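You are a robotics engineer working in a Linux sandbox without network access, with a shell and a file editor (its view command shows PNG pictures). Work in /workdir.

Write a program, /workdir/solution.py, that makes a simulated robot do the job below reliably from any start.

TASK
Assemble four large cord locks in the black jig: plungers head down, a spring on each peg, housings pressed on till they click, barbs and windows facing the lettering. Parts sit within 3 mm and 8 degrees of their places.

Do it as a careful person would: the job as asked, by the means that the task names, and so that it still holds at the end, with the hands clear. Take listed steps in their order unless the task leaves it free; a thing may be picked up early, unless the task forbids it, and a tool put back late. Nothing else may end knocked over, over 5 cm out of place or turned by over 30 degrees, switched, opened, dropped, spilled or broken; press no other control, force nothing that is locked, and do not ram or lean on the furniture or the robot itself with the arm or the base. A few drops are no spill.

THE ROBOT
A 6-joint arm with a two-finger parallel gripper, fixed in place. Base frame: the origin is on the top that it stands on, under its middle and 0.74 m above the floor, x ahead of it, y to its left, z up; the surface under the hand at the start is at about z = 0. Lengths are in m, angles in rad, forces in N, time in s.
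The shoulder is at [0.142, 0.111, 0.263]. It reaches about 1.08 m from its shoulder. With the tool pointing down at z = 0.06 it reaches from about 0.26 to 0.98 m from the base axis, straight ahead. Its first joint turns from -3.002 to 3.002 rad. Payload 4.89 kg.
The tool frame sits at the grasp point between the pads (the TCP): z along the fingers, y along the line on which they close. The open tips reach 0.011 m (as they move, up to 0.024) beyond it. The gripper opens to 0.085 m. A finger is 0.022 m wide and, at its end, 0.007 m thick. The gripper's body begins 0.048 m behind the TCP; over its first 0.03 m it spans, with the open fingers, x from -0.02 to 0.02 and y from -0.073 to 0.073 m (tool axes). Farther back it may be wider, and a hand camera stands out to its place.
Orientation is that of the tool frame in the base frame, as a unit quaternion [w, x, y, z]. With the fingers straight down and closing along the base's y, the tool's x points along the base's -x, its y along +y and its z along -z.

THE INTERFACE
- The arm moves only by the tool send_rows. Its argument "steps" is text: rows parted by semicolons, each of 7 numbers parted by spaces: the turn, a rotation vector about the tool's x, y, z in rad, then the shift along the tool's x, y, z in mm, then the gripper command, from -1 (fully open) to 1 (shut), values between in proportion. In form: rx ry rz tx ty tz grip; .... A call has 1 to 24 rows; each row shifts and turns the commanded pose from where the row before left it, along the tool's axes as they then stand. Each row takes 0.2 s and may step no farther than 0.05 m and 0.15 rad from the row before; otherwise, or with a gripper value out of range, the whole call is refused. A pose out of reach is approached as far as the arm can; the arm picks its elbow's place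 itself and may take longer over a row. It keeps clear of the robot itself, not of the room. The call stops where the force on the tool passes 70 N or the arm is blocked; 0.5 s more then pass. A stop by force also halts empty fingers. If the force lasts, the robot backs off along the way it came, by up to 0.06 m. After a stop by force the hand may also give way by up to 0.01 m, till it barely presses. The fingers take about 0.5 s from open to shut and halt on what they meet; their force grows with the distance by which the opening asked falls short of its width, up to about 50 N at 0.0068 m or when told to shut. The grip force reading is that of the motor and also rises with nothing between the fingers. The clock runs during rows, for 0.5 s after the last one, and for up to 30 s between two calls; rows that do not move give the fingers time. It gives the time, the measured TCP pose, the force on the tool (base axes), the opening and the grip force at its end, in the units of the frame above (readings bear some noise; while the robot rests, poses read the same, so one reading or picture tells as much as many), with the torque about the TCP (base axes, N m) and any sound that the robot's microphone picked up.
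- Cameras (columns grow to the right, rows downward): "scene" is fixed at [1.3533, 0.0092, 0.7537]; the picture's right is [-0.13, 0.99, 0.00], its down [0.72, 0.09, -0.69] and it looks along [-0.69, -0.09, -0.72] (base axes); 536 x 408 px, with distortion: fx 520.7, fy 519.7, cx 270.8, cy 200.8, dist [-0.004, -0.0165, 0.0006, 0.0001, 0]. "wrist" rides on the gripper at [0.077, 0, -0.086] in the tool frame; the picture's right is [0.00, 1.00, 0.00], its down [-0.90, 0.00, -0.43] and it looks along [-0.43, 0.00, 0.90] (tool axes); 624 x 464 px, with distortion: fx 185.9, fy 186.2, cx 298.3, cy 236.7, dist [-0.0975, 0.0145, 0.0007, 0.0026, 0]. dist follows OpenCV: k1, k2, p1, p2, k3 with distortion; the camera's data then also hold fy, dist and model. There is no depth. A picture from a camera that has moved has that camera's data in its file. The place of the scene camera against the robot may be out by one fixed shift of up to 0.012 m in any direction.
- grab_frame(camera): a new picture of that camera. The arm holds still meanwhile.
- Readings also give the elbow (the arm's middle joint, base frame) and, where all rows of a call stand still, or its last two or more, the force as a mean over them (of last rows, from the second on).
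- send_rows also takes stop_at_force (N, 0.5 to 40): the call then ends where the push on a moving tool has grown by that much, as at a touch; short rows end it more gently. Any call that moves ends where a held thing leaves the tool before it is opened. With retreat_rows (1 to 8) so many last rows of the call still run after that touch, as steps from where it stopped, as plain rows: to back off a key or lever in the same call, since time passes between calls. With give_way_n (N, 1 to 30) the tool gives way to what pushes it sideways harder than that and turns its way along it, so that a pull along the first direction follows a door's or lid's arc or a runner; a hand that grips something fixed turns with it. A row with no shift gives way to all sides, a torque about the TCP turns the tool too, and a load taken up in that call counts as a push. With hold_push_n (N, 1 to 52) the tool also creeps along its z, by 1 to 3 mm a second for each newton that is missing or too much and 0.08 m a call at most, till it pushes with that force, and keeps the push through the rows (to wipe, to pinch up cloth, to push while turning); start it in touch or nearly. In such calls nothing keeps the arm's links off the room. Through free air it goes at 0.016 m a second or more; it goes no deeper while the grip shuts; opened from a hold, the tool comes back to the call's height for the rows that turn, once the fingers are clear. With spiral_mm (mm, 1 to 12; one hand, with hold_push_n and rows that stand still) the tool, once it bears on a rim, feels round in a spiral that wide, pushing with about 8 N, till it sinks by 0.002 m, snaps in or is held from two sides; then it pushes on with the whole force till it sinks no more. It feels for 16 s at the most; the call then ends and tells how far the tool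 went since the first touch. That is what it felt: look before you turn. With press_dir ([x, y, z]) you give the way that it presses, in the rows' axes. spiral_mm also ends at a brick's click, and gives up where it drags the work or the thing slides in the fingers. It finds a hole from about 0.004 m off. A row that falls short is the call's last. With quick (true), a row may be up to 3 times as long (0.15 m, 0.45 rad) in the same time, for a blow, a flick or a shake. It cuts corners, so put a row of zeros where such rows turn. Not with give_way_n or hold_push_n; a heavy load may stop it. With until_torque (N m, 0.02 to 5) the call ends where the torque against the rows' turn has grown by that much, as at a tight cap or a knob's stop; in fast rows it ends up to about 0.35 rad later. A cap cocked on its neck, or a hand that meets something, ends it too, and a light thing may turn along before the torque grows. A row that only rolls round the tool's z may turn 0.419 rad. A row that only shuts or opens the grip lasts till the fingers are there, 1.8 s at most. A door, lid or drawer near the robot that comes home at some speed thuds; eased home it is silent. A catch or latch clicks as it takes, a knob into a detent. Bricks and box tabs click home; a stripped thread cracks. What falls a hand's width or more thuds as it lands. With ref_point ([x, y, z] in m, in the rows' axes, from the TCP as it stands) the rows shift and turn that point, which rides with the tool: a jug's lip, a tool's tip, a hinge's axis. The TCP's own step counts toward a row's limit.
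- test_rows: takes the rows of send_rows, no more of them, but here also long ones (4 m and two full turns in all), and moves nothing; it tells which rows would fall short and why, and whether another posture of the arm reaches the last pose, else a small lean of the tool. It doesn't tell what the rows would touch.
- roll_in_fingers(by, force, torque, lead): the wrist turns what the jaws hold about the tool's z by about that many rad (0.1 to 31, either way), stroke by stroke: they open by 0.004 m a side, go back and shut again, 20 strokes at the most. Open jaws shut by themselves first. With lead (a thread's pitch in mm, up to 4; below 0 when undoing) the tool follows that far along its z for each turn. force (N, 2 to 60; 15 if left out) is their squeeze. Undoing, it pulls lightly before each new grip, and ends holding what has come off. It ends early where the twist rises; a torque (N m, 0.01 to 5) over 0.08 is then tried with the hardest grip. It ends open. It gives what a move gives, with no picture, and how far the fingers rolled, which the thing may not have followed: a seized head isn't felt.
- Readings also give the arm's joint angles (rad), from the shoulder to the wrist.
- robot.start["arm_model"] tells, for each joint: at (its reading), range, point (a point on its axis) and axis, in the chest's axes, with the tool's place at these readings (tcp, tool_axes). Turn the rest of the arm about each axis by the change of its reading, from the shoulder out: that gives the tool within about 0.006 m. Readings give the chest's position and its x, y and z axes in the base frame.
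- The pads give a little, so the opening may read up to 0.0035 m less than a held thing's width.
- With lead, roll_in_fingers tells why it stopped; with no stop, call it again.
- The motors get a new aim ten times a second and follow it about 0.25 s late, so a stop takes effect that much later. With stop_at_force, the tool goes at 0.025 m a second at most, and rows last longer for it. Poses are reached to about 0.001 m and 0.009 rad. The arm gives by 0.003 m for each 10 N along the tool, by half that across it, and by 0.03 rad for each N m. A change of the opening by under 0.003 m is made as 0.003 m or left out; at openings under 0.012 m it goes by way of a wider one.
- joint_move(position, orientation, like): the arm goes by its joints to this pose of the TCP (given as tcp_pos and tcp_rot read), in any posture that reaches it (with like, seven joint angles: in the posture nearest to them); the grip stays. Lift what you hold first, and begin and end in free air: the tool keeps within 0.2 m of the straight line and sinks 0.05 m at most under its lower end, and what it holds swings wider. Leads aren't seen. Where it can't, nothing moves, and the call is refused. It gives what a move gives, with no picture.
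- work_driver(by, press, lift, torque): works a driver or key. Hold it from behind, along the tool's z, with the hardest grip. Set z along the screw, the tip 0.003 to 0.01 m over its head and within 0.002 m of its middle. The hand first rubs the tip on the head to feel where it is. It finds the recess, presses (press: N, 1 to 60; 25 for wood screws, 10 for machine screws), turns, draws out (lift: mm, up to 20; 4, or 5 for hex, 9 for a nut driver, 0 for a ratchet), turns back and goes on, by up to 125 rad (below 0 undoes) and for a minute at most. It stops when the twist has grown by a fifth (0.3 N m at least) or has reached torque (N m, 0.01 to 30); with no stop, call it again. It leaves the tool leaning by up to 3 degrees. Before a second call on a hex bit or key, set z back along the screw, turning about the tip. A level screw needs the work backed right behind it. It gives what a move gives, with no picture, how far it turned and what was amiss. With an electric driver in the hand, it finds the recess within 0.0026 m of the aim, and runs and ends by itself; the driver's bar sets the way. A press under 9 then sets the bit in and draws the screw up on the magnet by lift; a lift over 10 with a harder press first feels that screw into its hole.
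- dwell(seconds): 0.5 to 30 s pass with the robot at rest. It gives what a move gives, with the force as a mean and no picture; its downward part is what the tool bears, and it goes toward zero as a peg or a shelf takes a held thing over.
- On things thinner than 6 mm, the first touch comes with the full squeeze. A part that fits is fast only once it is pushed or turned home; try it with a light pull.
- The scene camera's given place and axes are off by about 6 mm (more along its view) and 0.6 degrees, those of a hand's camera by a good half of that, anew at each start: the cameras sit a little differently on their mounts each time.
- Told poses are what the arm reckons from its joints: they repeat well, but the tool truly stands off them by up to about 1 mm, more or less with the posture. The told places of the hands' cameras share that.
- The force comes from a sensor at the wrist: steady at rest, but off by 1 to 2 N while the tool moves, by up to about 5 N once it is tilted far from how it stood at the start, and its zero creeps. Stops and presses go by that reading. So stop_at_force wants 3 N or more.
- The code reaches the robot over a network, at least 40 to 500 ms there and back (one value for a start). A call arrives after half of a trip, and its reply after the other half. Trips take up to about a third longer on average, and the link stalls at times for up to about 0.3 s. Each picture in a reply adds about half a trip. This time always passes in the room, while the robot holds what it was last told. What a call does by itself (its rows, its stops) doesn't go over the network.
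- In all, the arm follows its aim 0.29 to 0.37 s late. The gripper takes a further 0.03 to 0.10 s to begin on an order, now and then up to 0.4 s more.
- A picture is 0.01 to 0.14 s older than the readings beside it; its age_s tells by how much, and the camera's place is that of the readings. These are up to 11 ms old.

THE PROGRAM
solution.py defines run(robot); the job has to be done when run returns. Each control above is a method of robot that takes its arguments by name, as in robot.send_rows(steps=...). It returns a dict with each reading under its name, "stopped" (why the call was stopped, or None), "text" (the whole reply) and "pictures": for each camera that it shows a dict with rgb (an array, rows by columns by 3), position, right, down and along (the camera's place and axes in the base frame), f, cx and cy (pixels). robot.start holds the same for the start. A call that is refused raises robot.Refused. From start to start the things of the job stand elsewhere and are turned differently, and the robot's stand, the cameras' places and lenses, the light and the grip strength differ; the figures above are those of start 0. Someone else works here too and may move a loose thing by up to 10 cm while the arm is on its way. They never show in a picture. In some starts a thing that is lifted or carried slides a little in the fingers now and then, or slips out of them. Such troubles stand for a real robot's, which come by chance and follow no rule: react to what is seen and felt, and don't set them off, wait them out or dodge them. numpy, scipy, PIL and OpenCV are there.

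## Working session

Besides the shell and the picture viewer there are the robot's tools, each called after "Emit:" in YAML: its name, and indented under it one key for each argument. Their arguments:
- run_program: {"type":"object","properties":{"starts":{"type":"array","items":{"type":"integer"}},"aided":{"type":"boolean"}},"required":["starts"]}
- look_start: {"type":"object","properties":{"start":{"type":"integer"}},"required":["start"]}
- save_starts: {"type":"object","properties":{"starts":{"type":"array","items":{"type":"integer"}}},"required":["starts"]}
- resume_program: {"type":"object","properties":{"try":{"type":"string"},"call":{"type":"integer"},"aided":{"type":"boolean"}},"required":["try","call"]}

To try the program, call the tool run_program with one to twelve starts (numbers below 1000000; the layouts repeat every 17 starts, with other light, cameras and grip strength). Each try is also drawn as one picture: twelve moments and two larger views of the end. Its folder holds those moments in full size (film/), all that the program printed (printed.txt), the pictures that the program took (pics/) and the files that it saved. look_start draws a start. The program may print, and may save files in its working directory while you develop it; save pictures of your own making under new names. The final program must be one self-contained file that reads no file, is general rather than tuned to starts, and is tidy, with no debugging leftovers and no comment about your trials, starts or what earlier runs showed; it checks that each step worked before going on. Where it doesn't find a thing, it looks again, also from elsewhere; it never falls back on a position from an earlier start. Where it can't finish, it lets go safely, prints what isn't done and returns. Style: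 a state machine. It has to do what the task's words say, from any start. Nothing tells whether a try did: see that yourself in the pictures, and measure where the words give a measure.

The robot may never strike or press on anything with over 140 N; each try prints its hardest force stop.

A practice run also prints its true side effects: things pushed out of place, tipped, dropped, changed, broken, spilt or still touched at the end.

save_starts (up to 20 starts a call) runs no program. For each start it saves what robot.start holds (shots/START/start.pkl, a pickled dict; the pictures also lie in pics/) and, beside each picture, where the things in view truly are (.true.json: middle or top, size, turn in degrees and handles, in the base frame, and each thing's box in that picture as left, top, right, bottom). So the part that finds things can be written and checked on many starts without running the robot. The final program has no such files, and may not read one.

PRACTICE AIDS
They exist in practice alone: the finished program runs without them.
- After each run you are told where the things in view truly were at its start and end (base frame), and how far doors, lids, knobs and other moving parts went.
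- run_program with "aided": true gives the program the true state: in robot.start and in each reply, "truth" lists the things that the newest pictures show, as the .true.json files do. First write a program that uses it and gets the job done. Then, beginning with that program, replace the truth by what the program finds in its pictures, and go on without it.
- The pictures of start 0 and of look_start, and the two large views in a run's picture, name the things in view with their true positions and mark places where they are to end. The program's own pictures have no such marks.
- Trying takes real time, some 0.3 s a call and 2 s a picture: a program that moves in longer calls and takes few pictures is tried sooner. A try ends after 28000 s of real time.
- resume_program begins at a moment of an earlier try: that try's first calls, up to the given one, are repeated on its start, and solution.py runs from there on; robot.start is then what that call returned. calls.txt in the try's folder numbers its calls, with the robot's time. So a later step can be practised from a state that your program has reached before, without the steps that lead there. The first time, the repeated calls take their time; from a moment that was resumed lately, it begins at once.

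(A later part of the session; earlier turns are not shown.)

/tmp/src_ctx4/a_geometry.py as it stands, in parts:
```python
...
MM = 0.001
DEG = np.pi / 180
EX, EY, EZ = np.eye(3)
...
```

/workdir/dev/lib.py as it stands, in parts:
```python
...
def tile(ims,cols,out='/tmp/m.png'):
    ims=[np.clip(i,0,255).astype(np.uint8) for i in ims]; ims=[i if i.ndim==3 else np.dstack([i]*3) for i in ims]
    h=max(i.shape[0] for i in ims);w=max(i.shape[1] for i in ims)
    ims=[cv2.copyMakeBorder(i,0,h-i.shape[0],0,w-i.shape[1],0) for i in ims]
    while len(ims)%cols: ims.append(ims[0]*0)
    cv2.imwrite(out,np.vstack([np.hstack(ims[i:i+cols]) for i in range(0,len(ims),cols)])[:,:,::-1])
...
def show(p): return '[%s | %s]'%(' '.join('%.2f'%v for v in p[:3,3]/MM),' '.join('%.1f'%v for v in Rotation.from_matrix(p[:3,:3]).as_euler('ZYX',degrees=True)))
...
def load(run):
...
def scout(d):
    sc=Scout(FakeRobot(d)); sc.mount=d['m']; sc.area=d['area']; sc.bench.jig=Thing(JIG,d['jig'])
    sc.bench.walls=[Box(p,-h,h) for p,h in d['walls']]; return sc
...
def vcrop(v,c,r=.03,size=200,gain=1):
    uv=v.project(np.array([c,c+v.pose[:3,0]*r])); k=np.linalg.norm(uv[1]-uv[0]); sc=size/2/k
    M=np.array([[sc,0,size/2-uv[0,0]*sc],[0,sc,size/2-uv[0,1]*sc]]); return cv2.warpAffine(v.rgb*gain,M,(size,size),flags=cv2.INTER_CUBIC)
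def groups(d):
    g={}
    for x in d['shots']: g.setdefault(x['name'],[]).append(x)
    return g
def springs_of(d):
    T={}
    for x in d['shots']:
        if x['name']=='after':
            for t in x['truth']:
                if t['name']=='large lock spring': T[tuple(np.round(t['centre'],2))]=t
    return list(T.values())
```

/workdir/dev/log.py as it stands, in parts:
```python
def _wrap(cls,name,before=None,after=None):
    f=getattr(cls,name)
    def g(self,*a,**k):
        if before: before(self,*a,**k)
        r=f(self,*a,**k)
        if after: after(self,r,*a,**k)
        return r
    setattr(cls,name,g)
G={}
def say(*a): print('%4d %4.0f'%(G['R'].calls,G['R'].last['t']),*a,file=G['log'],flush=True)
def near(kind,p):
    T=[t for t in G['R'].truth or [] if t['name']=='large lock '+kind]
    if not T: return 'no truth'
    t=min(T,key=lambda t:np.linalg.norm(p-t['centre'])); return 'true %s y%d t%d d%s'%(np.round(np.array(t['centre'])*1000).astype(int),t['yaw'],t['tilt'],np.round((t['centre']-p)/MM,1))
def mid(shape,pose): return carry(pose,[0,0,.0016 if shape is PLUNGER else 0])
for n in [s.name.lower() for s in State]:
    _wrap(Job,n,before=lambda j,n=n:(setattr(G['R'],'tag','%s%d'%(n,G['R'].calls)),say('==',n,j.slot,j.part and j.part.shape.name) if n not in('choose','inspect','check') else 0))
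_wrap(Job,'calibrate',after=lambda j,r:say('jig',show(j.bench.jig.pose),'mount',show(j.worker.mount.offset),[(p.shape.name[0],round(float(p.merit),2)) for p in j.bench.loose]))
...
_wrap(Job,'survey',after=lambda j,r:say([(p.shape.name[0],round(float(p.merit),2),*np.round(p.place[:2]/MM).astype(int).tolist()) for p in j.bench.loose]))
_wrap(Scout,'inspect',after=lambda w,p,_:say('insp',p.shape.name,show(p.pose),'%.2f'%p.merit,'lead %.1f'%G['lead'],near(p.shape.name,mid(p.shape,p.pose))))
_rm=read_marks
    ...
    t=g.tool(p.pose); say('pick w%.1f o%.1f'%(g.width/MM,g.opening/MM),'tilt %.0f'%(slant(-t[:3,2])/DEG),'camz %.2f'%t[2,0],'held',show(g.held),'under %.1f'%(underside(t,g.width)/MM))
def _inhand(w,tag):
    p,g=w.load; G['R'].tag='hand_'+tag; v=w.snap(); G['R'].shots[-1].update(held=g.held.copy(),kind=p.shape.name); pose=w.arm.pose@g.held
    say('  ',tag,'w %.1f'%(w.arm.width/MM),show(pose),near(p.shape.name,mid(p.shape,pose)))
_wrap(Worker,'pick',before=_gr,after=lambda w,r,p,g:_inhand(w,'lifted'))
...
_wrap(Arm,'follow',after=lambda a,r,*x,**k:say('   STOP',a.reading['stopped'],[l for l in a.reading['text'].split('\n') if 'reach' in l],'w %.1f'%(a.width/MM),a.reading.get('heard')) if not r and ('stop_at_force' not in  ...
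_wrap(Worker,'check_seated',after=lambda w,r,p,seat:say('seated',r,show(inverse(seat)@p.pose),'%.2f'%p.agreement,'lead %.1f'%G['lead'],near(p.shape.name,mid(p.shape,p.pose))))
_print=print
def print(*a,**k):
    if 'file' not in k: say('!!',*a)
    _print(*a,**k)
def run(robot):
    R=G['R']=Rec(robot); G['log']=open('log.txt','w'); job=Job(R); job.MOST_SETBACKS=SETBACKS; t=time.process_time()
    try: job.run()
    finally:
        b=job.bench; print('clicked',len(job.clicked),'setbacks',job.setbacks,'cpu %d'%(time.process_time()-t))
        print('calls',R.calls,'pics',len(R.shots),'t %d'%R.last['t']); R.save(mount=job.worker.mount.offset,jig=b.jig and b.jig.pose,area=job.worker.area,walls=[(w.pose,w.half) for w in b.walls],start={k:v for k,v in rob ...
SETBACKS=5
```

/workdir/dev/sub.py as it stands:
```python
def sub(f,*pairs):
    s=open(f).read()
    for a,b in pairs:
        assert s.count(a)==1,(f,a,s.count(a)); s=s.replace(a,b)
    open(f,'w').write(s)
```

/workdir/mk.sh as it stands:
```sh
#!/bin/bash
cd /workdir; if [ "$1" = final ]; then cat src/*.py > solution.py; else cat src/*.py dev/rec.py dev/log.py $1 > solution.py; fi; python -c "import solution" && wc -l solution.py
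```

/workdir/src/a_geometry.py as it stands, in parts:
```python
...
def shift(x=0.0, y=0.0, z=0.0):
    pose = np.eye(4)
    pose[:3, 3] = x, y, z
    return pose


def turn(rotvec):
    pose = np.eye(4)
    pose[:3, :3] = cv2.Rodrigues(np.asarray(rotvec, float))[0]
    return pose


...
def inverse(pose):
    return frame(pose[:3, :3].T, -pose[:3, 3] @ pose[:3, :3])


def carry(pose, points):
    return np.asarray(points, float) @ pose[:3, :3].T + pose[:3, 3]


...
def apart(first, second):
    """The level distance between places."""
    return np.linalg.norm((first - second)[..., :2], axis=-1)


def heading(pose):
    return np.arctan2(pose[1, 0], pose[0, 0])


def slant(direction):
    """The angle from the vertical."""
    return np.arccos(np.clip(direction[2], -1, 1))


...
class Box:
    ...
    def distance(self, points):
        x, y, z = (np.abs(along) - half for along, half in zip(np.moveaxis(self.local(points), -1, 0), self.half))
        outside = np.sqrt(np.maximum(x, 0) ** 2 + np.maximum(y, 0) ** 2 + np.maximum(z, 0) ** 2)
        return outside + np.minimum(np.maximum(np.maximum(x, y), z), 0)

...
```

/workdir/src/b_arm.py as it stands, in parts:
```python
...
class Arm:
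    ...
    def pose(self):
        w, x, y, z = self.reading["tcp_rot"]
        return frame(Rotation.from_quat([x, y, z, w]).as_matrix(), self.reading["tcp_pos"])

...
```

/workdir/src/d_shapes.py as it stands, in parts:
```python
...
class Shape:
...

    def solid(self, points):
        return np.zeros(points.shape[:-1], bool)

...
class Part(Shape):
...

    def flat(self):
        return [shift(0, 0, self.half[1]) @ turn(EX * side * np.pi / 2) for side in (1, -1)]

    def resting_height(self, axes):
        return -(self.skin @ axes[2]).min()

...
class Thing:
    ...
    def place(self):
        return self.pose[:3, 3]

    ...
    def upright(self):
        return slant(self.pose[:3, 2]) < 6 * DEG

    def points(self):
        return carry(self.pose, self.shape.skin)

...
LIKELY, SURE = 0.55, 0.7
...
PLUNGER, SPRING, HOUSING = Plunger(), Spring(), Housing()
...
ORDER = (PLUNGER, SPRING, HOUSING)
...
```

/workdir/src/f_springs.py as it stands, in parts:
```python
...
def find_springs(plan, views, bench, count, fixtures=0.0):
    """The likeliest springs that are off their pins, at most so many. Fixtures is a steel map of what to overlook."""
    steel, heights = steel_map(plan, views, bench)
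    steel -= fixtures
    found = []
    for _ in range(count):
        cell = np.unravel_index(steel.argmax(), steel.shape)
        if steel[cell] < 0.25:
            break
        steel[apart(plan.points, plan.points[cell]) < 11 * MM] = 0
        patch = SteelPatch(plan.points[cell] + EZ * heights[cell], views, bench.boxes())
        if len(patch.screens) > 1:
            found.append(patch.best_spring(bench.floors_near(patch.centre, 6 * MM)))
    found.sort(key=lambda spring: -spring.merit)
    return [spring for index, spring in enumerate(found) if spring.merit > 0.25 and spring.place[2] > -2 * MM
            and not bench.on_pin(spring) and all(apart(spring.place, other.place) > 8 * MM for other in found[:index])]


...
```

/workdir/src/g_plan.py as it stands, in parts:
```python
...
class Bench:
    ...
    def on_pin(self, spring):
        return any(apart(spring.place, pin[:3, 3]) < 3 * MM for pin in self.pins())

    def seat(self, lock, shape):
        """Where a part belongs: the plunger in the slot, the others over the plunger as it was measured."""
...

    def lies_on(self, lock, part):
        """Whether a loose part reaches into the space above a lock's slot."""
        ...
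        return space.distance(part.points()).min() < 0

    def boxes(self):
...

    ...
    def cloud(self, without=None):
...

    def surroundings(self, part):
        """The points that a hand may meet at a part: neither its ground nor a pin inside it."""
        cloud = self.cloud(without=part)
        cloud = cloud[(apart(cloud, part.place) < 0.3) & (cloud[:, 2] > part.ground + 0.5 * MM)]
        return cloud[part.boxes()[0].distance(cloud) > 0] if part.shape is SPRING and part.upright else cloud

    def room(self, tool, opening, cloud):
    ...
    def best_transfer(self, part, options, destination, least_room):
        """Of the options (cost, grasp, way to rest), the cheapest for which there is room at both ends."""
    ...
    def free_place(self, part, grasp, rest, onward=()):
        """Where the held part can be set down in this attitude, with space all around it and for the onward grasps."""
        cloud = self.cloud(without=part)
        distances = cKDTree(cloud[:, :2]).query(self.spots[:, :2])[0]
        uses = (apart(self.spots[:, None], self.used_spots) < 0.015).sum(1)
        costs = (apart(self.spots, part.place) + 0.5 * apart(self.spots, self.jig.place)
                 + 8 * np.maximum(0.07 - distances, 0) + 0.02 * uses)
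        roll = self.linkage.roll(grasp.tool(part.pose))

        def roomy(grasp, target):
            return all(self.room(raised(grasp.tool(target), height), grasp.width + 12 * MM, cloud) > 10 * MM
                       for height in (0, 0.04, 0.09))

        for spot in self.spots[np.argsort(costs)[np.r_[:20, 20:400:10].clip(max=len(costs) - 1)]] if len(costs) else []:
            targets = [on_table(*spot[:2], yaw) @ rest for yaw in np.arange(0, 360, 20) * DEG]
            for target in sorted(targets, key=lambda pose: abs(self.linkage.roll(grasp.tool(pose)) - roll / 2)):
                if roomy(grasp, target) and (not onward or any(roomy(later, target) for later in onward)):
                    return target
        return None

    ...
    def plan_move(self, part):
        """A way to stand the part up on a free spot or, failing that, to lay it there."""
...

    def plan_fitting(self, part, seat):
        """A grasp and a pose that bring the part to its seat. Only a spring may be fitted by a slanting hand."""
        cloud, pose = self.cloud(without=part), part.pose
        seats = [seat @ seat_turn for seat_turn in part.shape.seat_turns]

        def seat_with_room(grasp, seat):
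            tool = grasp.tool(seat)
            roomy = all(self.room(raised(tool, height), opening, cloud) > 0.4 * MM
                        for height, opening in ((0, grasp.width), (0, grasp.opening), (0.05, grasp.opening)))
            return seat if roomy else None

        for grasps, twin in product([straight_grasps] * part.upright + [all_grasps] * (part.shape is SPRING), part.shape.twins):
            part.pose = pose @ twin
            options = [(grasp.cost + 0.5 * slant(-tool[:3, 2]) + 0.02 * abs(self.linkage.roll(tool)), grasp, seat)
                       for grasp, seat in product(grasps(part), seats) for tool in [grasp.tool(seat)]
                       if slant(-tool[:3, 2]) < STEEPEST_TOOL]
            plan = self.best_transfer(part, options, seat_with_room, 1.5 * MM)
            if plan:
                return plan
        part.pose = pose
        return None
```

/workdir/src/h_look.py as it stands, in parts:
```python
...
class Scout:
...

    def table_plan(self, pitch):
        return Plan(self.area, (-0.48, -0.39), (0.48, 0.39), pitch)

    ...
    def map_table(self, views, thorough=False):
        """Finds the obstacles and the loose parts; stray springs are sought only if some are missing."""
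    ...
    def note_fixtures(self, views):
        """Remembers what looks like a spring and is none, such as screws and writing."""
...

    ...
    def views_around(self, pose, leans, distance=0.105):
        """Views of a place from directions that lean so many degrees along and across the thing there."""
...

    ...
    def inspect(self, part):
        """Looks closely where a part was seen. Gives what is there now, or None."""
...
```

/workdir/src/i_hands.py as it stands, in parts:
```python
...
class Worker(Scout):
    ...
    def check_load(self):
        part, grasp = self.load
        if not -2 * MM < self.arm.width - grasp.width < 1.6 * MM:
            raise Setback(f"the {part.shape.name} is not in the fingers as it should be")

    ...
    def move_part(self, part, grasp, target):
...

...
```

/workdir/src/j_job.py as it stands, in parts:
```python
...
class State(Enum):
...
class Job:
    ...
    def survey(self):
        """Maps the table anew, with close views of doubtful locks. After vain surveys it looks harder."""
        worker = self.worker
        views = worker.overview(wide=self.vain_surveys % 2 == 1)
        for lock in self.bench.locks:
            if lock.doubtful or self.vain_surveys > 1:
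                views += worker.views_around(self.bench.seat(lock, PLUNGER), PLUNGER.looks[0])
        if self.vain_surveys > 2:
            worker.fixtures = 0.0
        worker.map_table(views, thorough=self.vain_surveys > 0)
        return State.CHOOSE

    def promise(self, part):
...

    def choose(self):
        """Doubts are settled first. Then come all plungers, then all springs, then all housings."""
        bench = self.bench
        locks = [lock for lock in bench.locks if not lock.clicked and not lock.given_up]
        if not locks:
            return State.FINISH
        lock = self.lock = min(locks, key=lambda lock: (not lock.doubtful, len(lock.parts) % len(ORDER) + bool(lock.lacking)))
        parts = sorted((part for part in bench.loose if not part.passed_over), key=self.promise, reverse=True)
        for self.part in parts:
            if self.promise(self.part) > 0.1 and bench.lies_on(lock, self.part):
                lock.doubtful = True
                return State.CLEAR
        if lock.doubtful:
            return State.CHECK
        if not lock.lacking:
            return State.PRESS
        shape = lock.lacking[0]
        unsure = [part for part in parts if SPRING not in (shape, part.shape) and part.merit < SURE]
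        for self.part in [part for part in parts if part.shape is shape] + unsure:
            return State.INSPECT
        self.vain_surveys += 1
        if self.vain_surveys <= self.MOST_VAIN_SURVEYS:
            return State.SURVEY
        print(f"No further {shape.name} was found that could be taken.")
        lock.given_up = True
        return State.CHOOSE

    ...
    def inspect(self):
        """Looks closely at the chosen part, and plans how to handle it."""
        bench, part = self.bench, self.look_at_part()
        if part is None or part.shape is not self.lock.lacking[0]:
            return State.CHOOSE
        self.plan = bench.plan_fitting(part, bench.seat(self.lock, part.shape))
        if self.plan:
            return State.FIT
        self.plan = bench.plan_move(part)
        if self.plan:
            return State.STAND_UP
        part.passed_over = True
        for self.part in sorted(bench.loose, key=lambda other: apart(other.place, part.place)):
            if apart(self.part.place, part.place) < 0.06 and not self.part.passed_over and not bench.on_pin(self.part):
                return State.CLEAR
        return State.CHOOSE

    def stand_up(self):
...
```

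```bash
cd /workdir && python - <<'EOF'
exec(open('dev/sub.py').read())
sub('src/d_shapes.py',
("return slant(self.pose[:3, 2]) < 6 * DEG","return bool(slant(self.pose[:3, 2]) < 6 * DEG)"),
('''    def solid(self, points):
        return (np.hypot(points[..., 0], points[..., 1]) < self.half[0])''','''    def flat(self):
        return [shift(0, 0, self.half[0]) @ turn(EY * side * np.pi / 2) for side in (1, -1)]

    def solid(self, points):
        return (np.hypot(points[..., 0], points[..., 1]) < self.half[0])'''))
sub('src/g_plan.py',
("neither its ground nor a pin inside it","neither its ground nor what is inside it"),
("        return cloud[part.boxes()[0].distance(cloud) > 0] if part.shape is SPRING and part.upright else cloud\n",
 "        return cloud[~part.shape.solid(carry(inverse(part.pose), cloud))]\n"),
('''        for spot in self.spots[np.argsort(costs)[np.r_[:20, 20:400:10].clip(max=len(costs) - 1)]] if len(costs) else []:
''','''        spots = self.spots[np.argsort(costs)]
        for spot in [*spots[:12], *spots[12:200:10]]:
'''))
sub('src/i_hands.py',
('''            part, grasp = self.load
            rests =''','''            part, grasp = self.load
            grasp.width, grasp.opening = arm.width, arm.width + 12 * MM
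            rests ='''))
sub('src/h_look.py',
('''    def table_plan(self, pitch):''','''    def lock_views(self, locks):
        """Views of these locks, from high enough to clear what may lie on them."""
        self.lowest = 0.065
        return [view for lock in locks for view in self.views_around(self.bench.seat(lock, PLUNGER), PLUNGER.looks[0], 0.14)]

    def table_plan(self, pitch):'''))
sub('src/j_job.py',
('''        for lock in self.bench.locks:
            if lock.doubtful or self.vain_surveys > 1:
                views += worker.views_around(self.bench.seat(lock, PLUNGER), PLUNGER.looks[0])
''','''        views += worker.lock_views([lock for lock in self.bench.locks if lock.doubtful or self.vain_surveys > 1])
'''),
("(not lock.doubtful, len(lock.parts) % len(ORDER) + bool(lock.lacking))","(not lock.doubtful, bool(lock.lacking), len(lock.parts))"),
('''        for self.part in parts:
            if self.promise(self.part) > 0.1 and bench.lies_on(lock, self.part):
                lock.doubtful = True
                return State.CLEAR
''','''        in_the_way = [part for part in parts if self.promise(part) > 0.1 and bench.lies_on(lock, part)]
        if in_the_way:
            self.part, lock.doubtful = in_the_way[0], True
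            return State.CLEAR
'''),
('''        unsure = [part for part in parts if SPRING not in (shape, part.shape) and part.merit < SURE]
        for self.part in [part for part in parts if part.shape is shape] + unsure:
            return State.INSPECT
''','''        wanted = ([part for part in parts if part.shape is shape]
                  + [part for part in parts if SPRING not in (shape, part.shape) and part.merit < SURE])
        if wanted:
            self.part = wanted[0]
            return State.INSPECT
'''),
('''        if plan:
            self.worker.move_part(part, *plan)
        for other in self.bench.loose:
            other.passed_over = not plan and (other.passed_over or other is part)
        return State.CHOOSE
''','''        if plan:
            self.worker.move_part(part, *plan)
            for other in self.bench.loose:
                other.passed_over = False
        elif part:
            part.passed_over = True
        return State.CHOOSE
'''),
('''        for self.part in sorted(bench.loose, key=lambda other: apart(other.place, part.place)):
            if apart(self.part.place, part.place) < 0.06 and not self.part.passed_over and not bench.on_pin(self.part):
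                return State.CLEAR
        return State.CHOOSE
''','''        neighbours = [other for other in bench.loose
                      if apart(other.place, part.place) < 0.06 and not other.passed_over and not bench.on_pin(other)]
        self.part = min(neighbours, key=lambda other: apart(other.place, part.place), default=None)
        return State.CLEAR if self.part else State.CHOOSE
'''))
sub('dev/log.py',
("say('==',n,j.slot,j.part and j.part.shape.name)","say('==',n,j.lock and j.bench.locks.index(j.lock),j.part and j.part.shape.name)"),
("""say('insp',p.shape.name,show(p.pose),'%.2f'%p.merit,'lead %.1f'%G['lead'],near(p.shape.name,mid(p.shape,p.pose))))""",
 """say('insp',p.shape.name,show(p.pose),'%.2f'%p.merit,'lead %.1f'%G.get('lead',0),'gr %.0f'%(p.ground/MM),near(p.shape.name,mid(p.shape,p.pose))) if p else say('insp NONE for',_.shape.name,show(_.pose),'%.2f'%_.merit))"""),
("def _inhand(w,tag):\n","def _inhand(w,tag):\n    if not G['R'].truth: return\n"),
("""_wrap(Worker,'check_seated',after=lambda w,r,p,seat:say('seated',r,show(inverse(seat)@p.pose),'%.2f'%p.agreement,""","""_wrap(Worker,'sits_well',after=lambda w,r,p,seat:say('seated',p.shape.name,r,show(inverse(seat)@p.pose),'%.2f'%G['fit'].agreement,"""),
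("len(job.clicked)","sum(l.clicked for l in b.locks)"),
("SETBACKS=5","SETBACKS=8"))
EOF
./mk.sh && cat dev/t_map.py
```

```text
2292 solution.py
exec(open('/workdir/dev/lib.py').read())
import cProfile,pstats
IM=[]
for run in sys.argv[1].split(','):
    d=load(run); sc=scout(d); V=vs(d,'over'); t=time.time()
    b=sc.bench; C=vs(d,'jig'); sc.mount.offset=np.eye(4); b.jig.pose=sc.area
    pr=cProfile.Profile(); pr.enable(); sc.calibrate_on(V+C,(10,8,6,4,3,2,1.5)); m1=show(sc.mount.offset)+show(b.jig.pose); sc.map_table(V+C[1::5]); sc.calibrate_on(V+C,(3,2,1.5,1,1,1)); pr.disable()
    print(m1,'->',show(sc.mount.offset),show(b.jig.pose)); pickle.dump((sc.mount.offset,b.jig.pose),open(f'runs/{run}/cal.pkl','wb'))
    print(run,'%.1f s'%(time.time()-t),[ (r.shape.name[0],np.round((r.place-[t for t in d['truth'] if t['name']==r.shape.name][0]['centre'])[:2]/MM,1).tolist()) for r in b.racks])
    J=[(judge(p,d['truth']),p) for p in b.loose]
    print('  ok',np.array([p.merit for j,p in J if j[0]]),'\n  near',[j[1] for j,p in J if not j[0] and j[2]<.02],'\n  false',[(round(float(p.merit),2),*np.round(carry(inverse(sc.area),p.place)[:2]/MM).astype(int).tolist()) for j,p in J if j[2]>=.02])
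    if len(sys.argv)>2: pstats.Stats(pr).sort_stats('cumtime').print_stats(16)
    plan=Plan(sc.area,(-.48,-.39),(.48,.39),2*MM)
    im=np.nan_to_num(np.dstack([mosaic(V,'light',plan.at(0))[1]*150]*3)).astype(np.uint8).copy()
    for P,col in((b.clutter[b.clutter[:,2]<.0125],(255,128,0)),(b.clutter[b.clutter[:,2]>.0125],(255,0,0)),(b.spots,(0,255,0)),*((p.points(),(0,128,255)) for p in b.loose)):
        c=np.rint(plan.cells(P)).astype(int); c=c[(c>=0).all(1)&(c<plan.shape[::-1]).all(1)]; im[c[:,1],c[:,0]]=col
    IM.append(im[::-1])
tile(IM,3)
```

```bash
cd /workdir && cat > dev/t_stray.py <<'EOF'
exec(open('/workdir/dev/lib.py').read())
def jd(s,T):
    t=min(T,key=lambda t:np.linalg.norm(s.place-t['centre'])); e=(s.place-t['centre'])/MM
    if np.linalg.norm(e)>8: return 'x%.2f@%s'%(s.merit,np.round(s.place/MM).astype(int))
    return 'OK %.2f t%.0f/%d'%(s.merit,slant(s.pose[:3,2])/DEG,t['tilt'])
for run in sys.argv[1].split(','):
    d=load(run); g=groups(d); sc=scout(d); b=sc.bench; T=springs_of(d)
    V=[x['view'] for x in g['calibrate6']][:12]; t0=time.time(); sc.map_table(V); sc.note_fixtures(V)
    print(run,'%.1fs'%(time.time()-t0),[(p.shape.name[0],round(float(p.merit),2)) for p in b.loose])
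    t0=time.time(); sc.map_table([x['view'] for x in g['after']])
    print('  %.1fs'%(time.time()-t0),'; '.join(jd(s,T) for s in b.loose if s.shape is SPRING))
    for l in b.locks: l.parts=[Thing(PLUNGER,b.seat(l,PLUNGER))]
    for i,t in enumerate(T):
        sp=min((s for s in b.loose if s.shape is SPRING),key=lambda s:apart(s.place,np.array(t['centre'])))
        sc.views_around=lambda *a,**k:[x['view'] for x in g['spring%d'%i]]
        s=sc.inspect(sp); t0=time.time()
        if not s: print('   none'); continue
        plan=b.plan_fitting(s,b.seat(b.locks[3],SPRING)); kind='fit'
        if not plan: plan=b.plan_move(s); kind='move'
        print('   ',jd(s,T),'gr',s.ground,'on',[b.lies_on(l,s) for l in b.locks].count(True),'%.1fs'%(time.time()-t0),plan and (kind,show(plan[0].held),'o%.1f'%(plan[0].opening/MM),'seatyaw %.0f'%(heading(inverse(b.jig.pose)@plan[1])/DEG)))
EOF
python dev/t_stray.py 022_start2,022_start4,022_start5
```

```text
022_start2 10.1s [('s', 0.9), ('s', 0.9), ('s', 0.9), ('s', 0.9), ('h', 0.83), ('h', 0.8), ('h', 0.77), ('h', 0.77), ('p', 0.52), ('p', 0.37), ('p', 0.75), ('p', 0.6)]
  11.6s OK 0.68 t90/90; OK 0.55 t0/0; OK 0.54 t90/90; x0.52@[ 675 -284   22]; OK 0.52 t0/0
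    OK 0.76 t90/90 gr 0.014 on 0 3.1s ('move', '[-6.50 0.00 22.53 | -90.0 -90.0 0.0]', 'o30.0', 'seatyaw -120')
    OK 0.62 t0/0 gr 0.0 on 0 0.0s ('fit', '[0.00 0.00 25.24 | 180.0 0.0 180.0]', 'o16.3', 'seatyaw 180')
    OK 0.55 t0/0 gr 0.0 on 0 5.6s ('fit', '[0.00 0.00 29.24 | 180.0 0.0 180.0]', 'o16.3', 'seatyaw 180')
    OK 0.74 t90/90 gr 0.0 on 0 0.4s ('fit', '[3.47 -0.00 27.65 | 0.0 -55.0 180.0]', 'o12.3', 'seatyaw 90')
022_start4 10.2s [('s', 0.9), ('s', 0.9), ('s', 0.9), ('s', 0.9), ('h', 0.84), ('h', 0.87), ('h', 0.88), ('h', 0.77), ('p', 0.76), ('p', 0.39), ('p', 0.79), ('p', 0.5), ('p', 0.46)]
  9.7s OK 0.60 t0/0; OK 0.58 t0/0; OK 0.45 t0/0; OK 0.42 t0/0
    OK 0.58 t0/0 gr 0.022 on 1 0.3s ('fit', '[0.00 0.00 25.24 | 180.0 0.0 180.0]', 'o12.3', 'seatyaw 180')
    OK 0.59 t0/0 gr 0.014 on 0 0.0s ('fit', '[0.00 0.00 25.24 | 180.0 0.0 180.0]', 'o16.3', 'seatyaw 180')
    OK 0.61 t0/0 gr 0.0 on 0 0.0s ('fit', '[0.00 0.00 25.24 | 180.0 0.0 180.0]', 'o16.3', 'seatyaw 180')
    OK 0.51 t0/0 gr 0.0 on 0 77.1s None
022_start5 9.6s [('s', 0.9), ('s', 0.9), ('s', 0.9), ('s', 0.9), ('h', 0.84), ('h', 0.85), ('h', 0.83), ('h', 0.85), ('p', 0.8), ('p', 0.69), ('p', 0.64), ('p', 0.62), ('p', 0.38)]
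  10.0s OK 0.63 t0/0; OK 0.58 t0/0; OK 0.57 t0/0; OK 0.54 t0/0; x0.48@[ 673 -234   22]
    OK 0.59 t0/0 gr 0.014 on 0 0.0s ('fit', '[0.00 0.00 25.24 | 180.0 0.0 180.0]', 'o16.3', 'seatyaw 180')
    x0.56@[ 642 -136   96] gr 0.03 on 0 0.0s ('fit', '[0.00 0.00 25.24 | 180.0 0.0 180.0]', 'o16.3', 'seatyaw 180')
    OK 0.58 t0/0 gr 0.0 on 0 9.2s ('fit', '[-6.50 0.00 25.24 | 0.0 0.0 180.0]', 'o12.3', 'seatyaw 0')
    OK 0.58 t0/0 gr 0.0 on 0 4.0s ('move', '[0.00 0.00 25.24 | 180.0 0.0 180.0]', 'o16.3', 'seatyaw -180')<sys>:0: UserWarning: Gimbal lock detected. Setting third angle to zero since it is not possible to uniquely determine all angles.
```

```bash
cd /workdir && cat > /tmp/t.py <<'EOF'
exec(open('/workdir/dev/lib.py').read())
IM=[]
for run,i in (('022_start4',3),('022_start5',3),('022_start2',0),('022_start2',2)):
    d=load(run); g=groups(d); sc=scout(d); b=sc.bench; T=springs_of(d); t=T[i]; c=np.array(t['centre'])
    sc.map_table([x['view'] for x in g['after']])
    print(t['centre'],[(r.shape.name,np.round(carry(inverse(r.pose),c)/MM,1)) for r in b.blocks if apart(r.place,c)<.13],[(p.shape.name,round(apart(p.place,c)/MM)) for p in b.loose if apart(p.place,c)<.06], 'clutter',np.sort(apart(b.clutter,c))[:3]/MM)
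    IM+=[vcrop(x['view'],c,.04,260) for x in g['spring%d'%i]][:3]
tile(IM,6)
EOF
python /tmp/t.py
```

```text
[0.793, -0.131, 0.009] [('spring rack', array([-105.7,   50.3,    9. ])), ('plunger rack', array([-12.5,  16.8,   9. ]))] [('spring', 1)] clutter [319.08 323.01 343.01]
[0.605, -0.004, 0.009] [('spring rack', array([21. , 47.5,  9. ]))] [('plunger', 40), ('spring', 1)] clutter [165.27 165.93 166.57]
[0.559, -0.105, 0.016] [('spring rack', array([-28.1,   4.8,  16. ]))] [('housing', 59), ('spring', 48), ('spring', 0)] clutter [112.03 112.07 112.18]
[0.695, -0.263, 0.009] [('jig', array([ 8.7, 68.8,  9. ])), ('housing rack', array([-6.1, 22. ,  9. ]))] [('spring', 2)] clutter [216.13 218.7  220.25]
```

View /tmp/m.png

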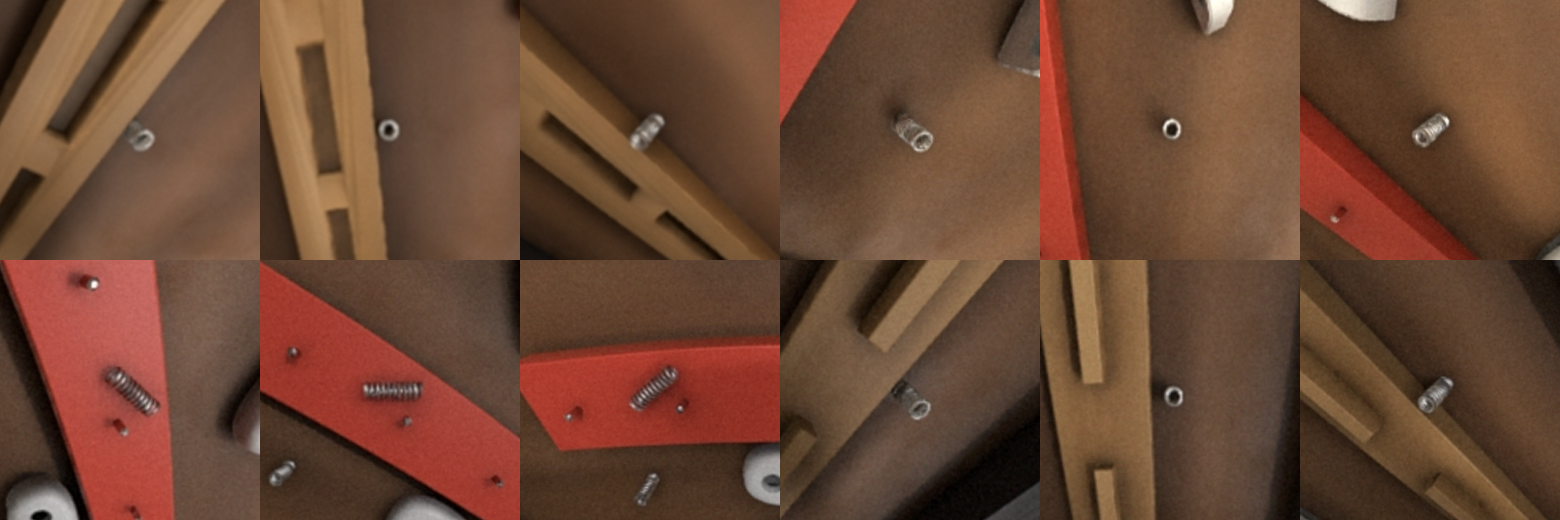

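```bash
cd /workdir && python - <<'EOF'
exec(open('dev/sub.py').read())
sub('src/g_plan.py',("plan = self.best_transfer(part, options, seat_with_room, 1.5 * MM)","plan = self.best_transfer(part, options, seat_with_room, (1.5 if grasps is straight_grasps else 0.8) * MM)"))
sub('src/f_springs.py',("spring.merit > 0.25 and spring.place[2] > -2 * MM\n","spring.merit > 0.25 and -2 * MM < spring.place[2] < 0.05\n"))
EOF
./mk.sh
```

```text
2292 solution.py
```

Emit:
run_program:
  starts: [13,1,6]
  aided: true

```text
start 13: the program ran to its end; ended at 1329 s after 689 calls; force stops 0; side effects: none; picture: runs/023_start13/film.png
truly, at the start (base frame, m): large lock plunger middle [0.788, -0.297, 0.012], turned 3.0 degrees; large lock plunger middle [0.721, -0.34, 0.012], turned -54.0 degrees; large lock spring middle [0.514, -0.252, 0.023], turned 177.0 degrees; large lock plunger middle [0.673, -0.329, 0.012], turned -153.0 degrees; large lock plunger middle [0.578, -0.196, 0.012], turned -122.0 degrees; large lock housing middle [0.445, -0.348, 0.007], turned 51.0 degrees; large lock housing middle [0.754, -0.247, 0.007], turned 9.0 degrees; large lock housing middle [0.433, -0.408, 0.007], turned -171.0 degrees; large lock housing middle [0.356, -0.163, 0.007], turned -26.0 degrees; spring rack middle [0.495, -0.251, 0.011], turned 177.0 degrees; plunger rack middle [0.708, -0.2, 0.007], turned 180.0 degrees; yellow drawcord middle [0.315, -0.228, 0.003]
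truly, at the end (base frame, m): large lock housing middle [0.525, -0.295, 0.037], turned -179.0 degrees; large lock housing middle [0.577, -0.295, 0.037], turned -180.0 degrees; large lock housing middle [0.629, -0.295, 0.037], turned -179.0 degrees; large lock housing middle [0.681, -0.295, 0.037], turned -180.0 degrees; spring rack middle [0.496, -0.251, 0.011], turned 177.0 degrees; housing rack middle [0.603, -0.385, 0.011], turned 180.0 degrees; yellow cord tip middle [0.335, -0.314, 0.006], turned 180.0 degrees; plunger rack middle [0.708, -0.2, 0.007], turned 180.0 degrees; yellow drawcord middle [0.315, -0.228, 0.003]; yellow cord tip middle [0.294, -0.314, 0.006], turned -180.0 degrees; red cord tip middle [0.249, -0.314, 0.006], turned 180.0 degrees; leaflet middle [0.728, -0.551, 0.133], turned -177.0 degrees; red drawcord middle [0.228, -0.228, 0.003]; red cord tip middle [0.208, -0.314, 0.006], turned -180.0 degrees; white cord tip middle [0.163, -0.314, 0.006], turned 180.0 degrees; white drawcord middle [0.143, -0.228, 0.003]
fit: stopped on the way
clicked 4 setbacks 1 cpu 78
calls 689 pics 165 t 1328

start 1: the program ran to its end; ended at 1411 s after 631 calls; force stops 0; side effects: none; picture: runs/023_start1/film.png
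truly, at the start (base frame, m): large lock plunger middle [0.686, -0.331, 0.012], turned -51.0 degrees; large lock spring middle [0.774, -0.027, 0.023], turned 166.0 degrees; large lock plunger middle [0.603, -0.244, 0.012], turned 68.0 degrees; large lock spring middle [0.737, -0.018, 0.023], turned 166.0 degrees; large lock plunger middle [0.912, -0.241, 0.012], turned 144.0 degrees; large lock spring middle [0.7, -0.008, 0.023], turned 166.0 degrees; large lock plunger middle [0.778, -0.158, 0.012], turned -126.0 degrees; large lock spring middle [0.663, 0.001, 0.023], turned 166.0 degrees; large lock housing middle [0.578, -0.303, 0.007], turned 81.0 degrees; large lock housing middle [0.885, -0.159, 0.007], turned 87.0 degrees; large lock housing middle [0.505, -0.118, 0.009], turned -47.0 degrees; large lock housing middle [0.582, -0.182, 0.007], turned 93.0 degrees; yellow drawcord middle [0.464, -0.127, 0.003]; yellow cord tip middle [0.484, -0.214, 0.006], turned -180.0 degrees; yellow cord tip middle [0.442, -0.214, 0.006], turned -180.0 degrees; red cord tip middle [0.398, -0.214, 0.006], turned -180.0 degrees
truly, at the end (base frame, m): large lock plunger middle [0.726, -0.195, 0.028], turned -180.0 degrees; large lock plunger middle [0.778, -0.195, 0.028], turned -180.0 degrees; large lock plunger middle [0.83, -0.195, 0.028], turned 180.0 degrees; large lock plunger middle [0.674, -0.195, 0.028], turned -180.0 degrees; large lock housing middle [0.83, -0.195, 0.037], turned 180.0 degrees; large lock housing middle [0.726, -0.195, 0.037], turned -179.0 degrees; large lock housing middle [0.674, -0.195, 0.037], turned 180.0 degrees; large lock housing middle [0.778, -0.195, 0.037], turned -180.0 degrees; housing rack middle [0.751, -0.285, 0.011],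 turned -180.0 degrees; spring rack middle [0.719, -0.013, 0.011], turned 166.0 degrees; yellow cord tip middle [0.484, -0.214, 0.006], turned 180.0 degrees; plunger rack middle [0.856, -0.1, 0.007], turned -180.0 degrees; yellow drawcord middle [0.464, -0.127, 0.003]; leaflet middle [0.773, -0.461, 0.133], turned 180.0 degrees; yellow cord tip middle [0.442, -0.214, 0.006], turned -180.0 degrees; red cord tip middle [0.398, -0.214, 0.006], turned -180.0 degrees
clicked 4 setbacks 0 cpu 56
calls 631 pics 148 t 1410

start 6: the program ran to its end; ended at 1704 s after 877 calls; force stops 0; side effects: none; picture: runs/023_start6/film.png
truly, at the start (base frame, m): large lock plunger middle [0.805, -0.371, 0.012], turned 71.0 degrees; large lock spring middle [0.562, -0.169, 0.023], turned -172.0 degrees; large lock plunger middle [0.77, -0.374, 0.012], turned -69.0 degrees; large lock spring middle [0.525, -0.174, 0.023], turned -172.0 degrees; large lock plunger middle [0.794, -0.318, 0.003], turned 140.0 degrees; large lock plunger middle [0.439, -0.325, 0.012], turned -52.0 degrees; large lock housing middle [0.518, -0.313, 0.01], turned -53.0 degrees; large lock housing middle [0.889, -0.278, 0.007], turned 55.0 degrees; large lock housing middle [0.683, -0.131, 0.007], turned -33.0 degrees; large lock housing middle [0.574, -0.371, 0.007], turned -8.0 degrees; yellow cord tip middle [0.385, -0.314, 0.006], turned 180.0 degrees; yellow cord tip middle [0.344, -0.314, 0.006], turned -180.0 degrees; red cord tip middle [0.299, -0.314, 0.006], turned 180.0 degrees; red cord tip middle [0.258, -0.314, 0.006], turned -180.0 degrees; housing rack middle [0.606, -0.411, 0.011], turned 171.0 degrees; yellow drawcord middle [0.365, -0.228, 0.003]
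truly, at the end (base frame, m): large lock housing middle [0.575, -0.295, 0.037], turned -180.0 degrees; large lock housing middle [0.679, -0.295, 0.037], turned 180.0 degrees; large lock housing middle [0.627, -0.295, 0.037], turned -180.0 degrees; large lock housing middle [0.731, -0.295, 0.037], turned -180.0 degrees; housing rack middle [0.606, -0.411, 0.011], turned 171.0 degrees; spring rack middle [0.506, -0.177, 0.011], turned -172.0 degrees; yellow cord tip middle [0.385, -0.314, 0.006], turned 180.0 degrees; plunger rack middle [0.758, -0.2, 0.007], turned 180.0 degrees; yellow drawcord middle [0.365, -0.228, 0.003]; leaflet middle [0.663, -0.569, 0.133], turned 180.0 degrees; yellow cord tip middle [0.344, -0.314, 0.006], turned -180.0 degrees; red cord tip middle [0.299, -0.314, 0.006], turned 180.0 degrees; red drawcord middle [0.278, -0.228, 0.003]; red cord tip middle [0.258, -0.314, 0.006], turned -180.0 degrees; white cord tip middle [0.213, -0.314, 0.006], turned 180.0 degrees; white drawcord middle [0.193, -0.228, 0.003]
stand_up: the plunger is not in the fingers as it should be
fit: stopped on the way
clicked 4 setbacks 2 cpu 103
calls 877 pics 205 t 1703
```

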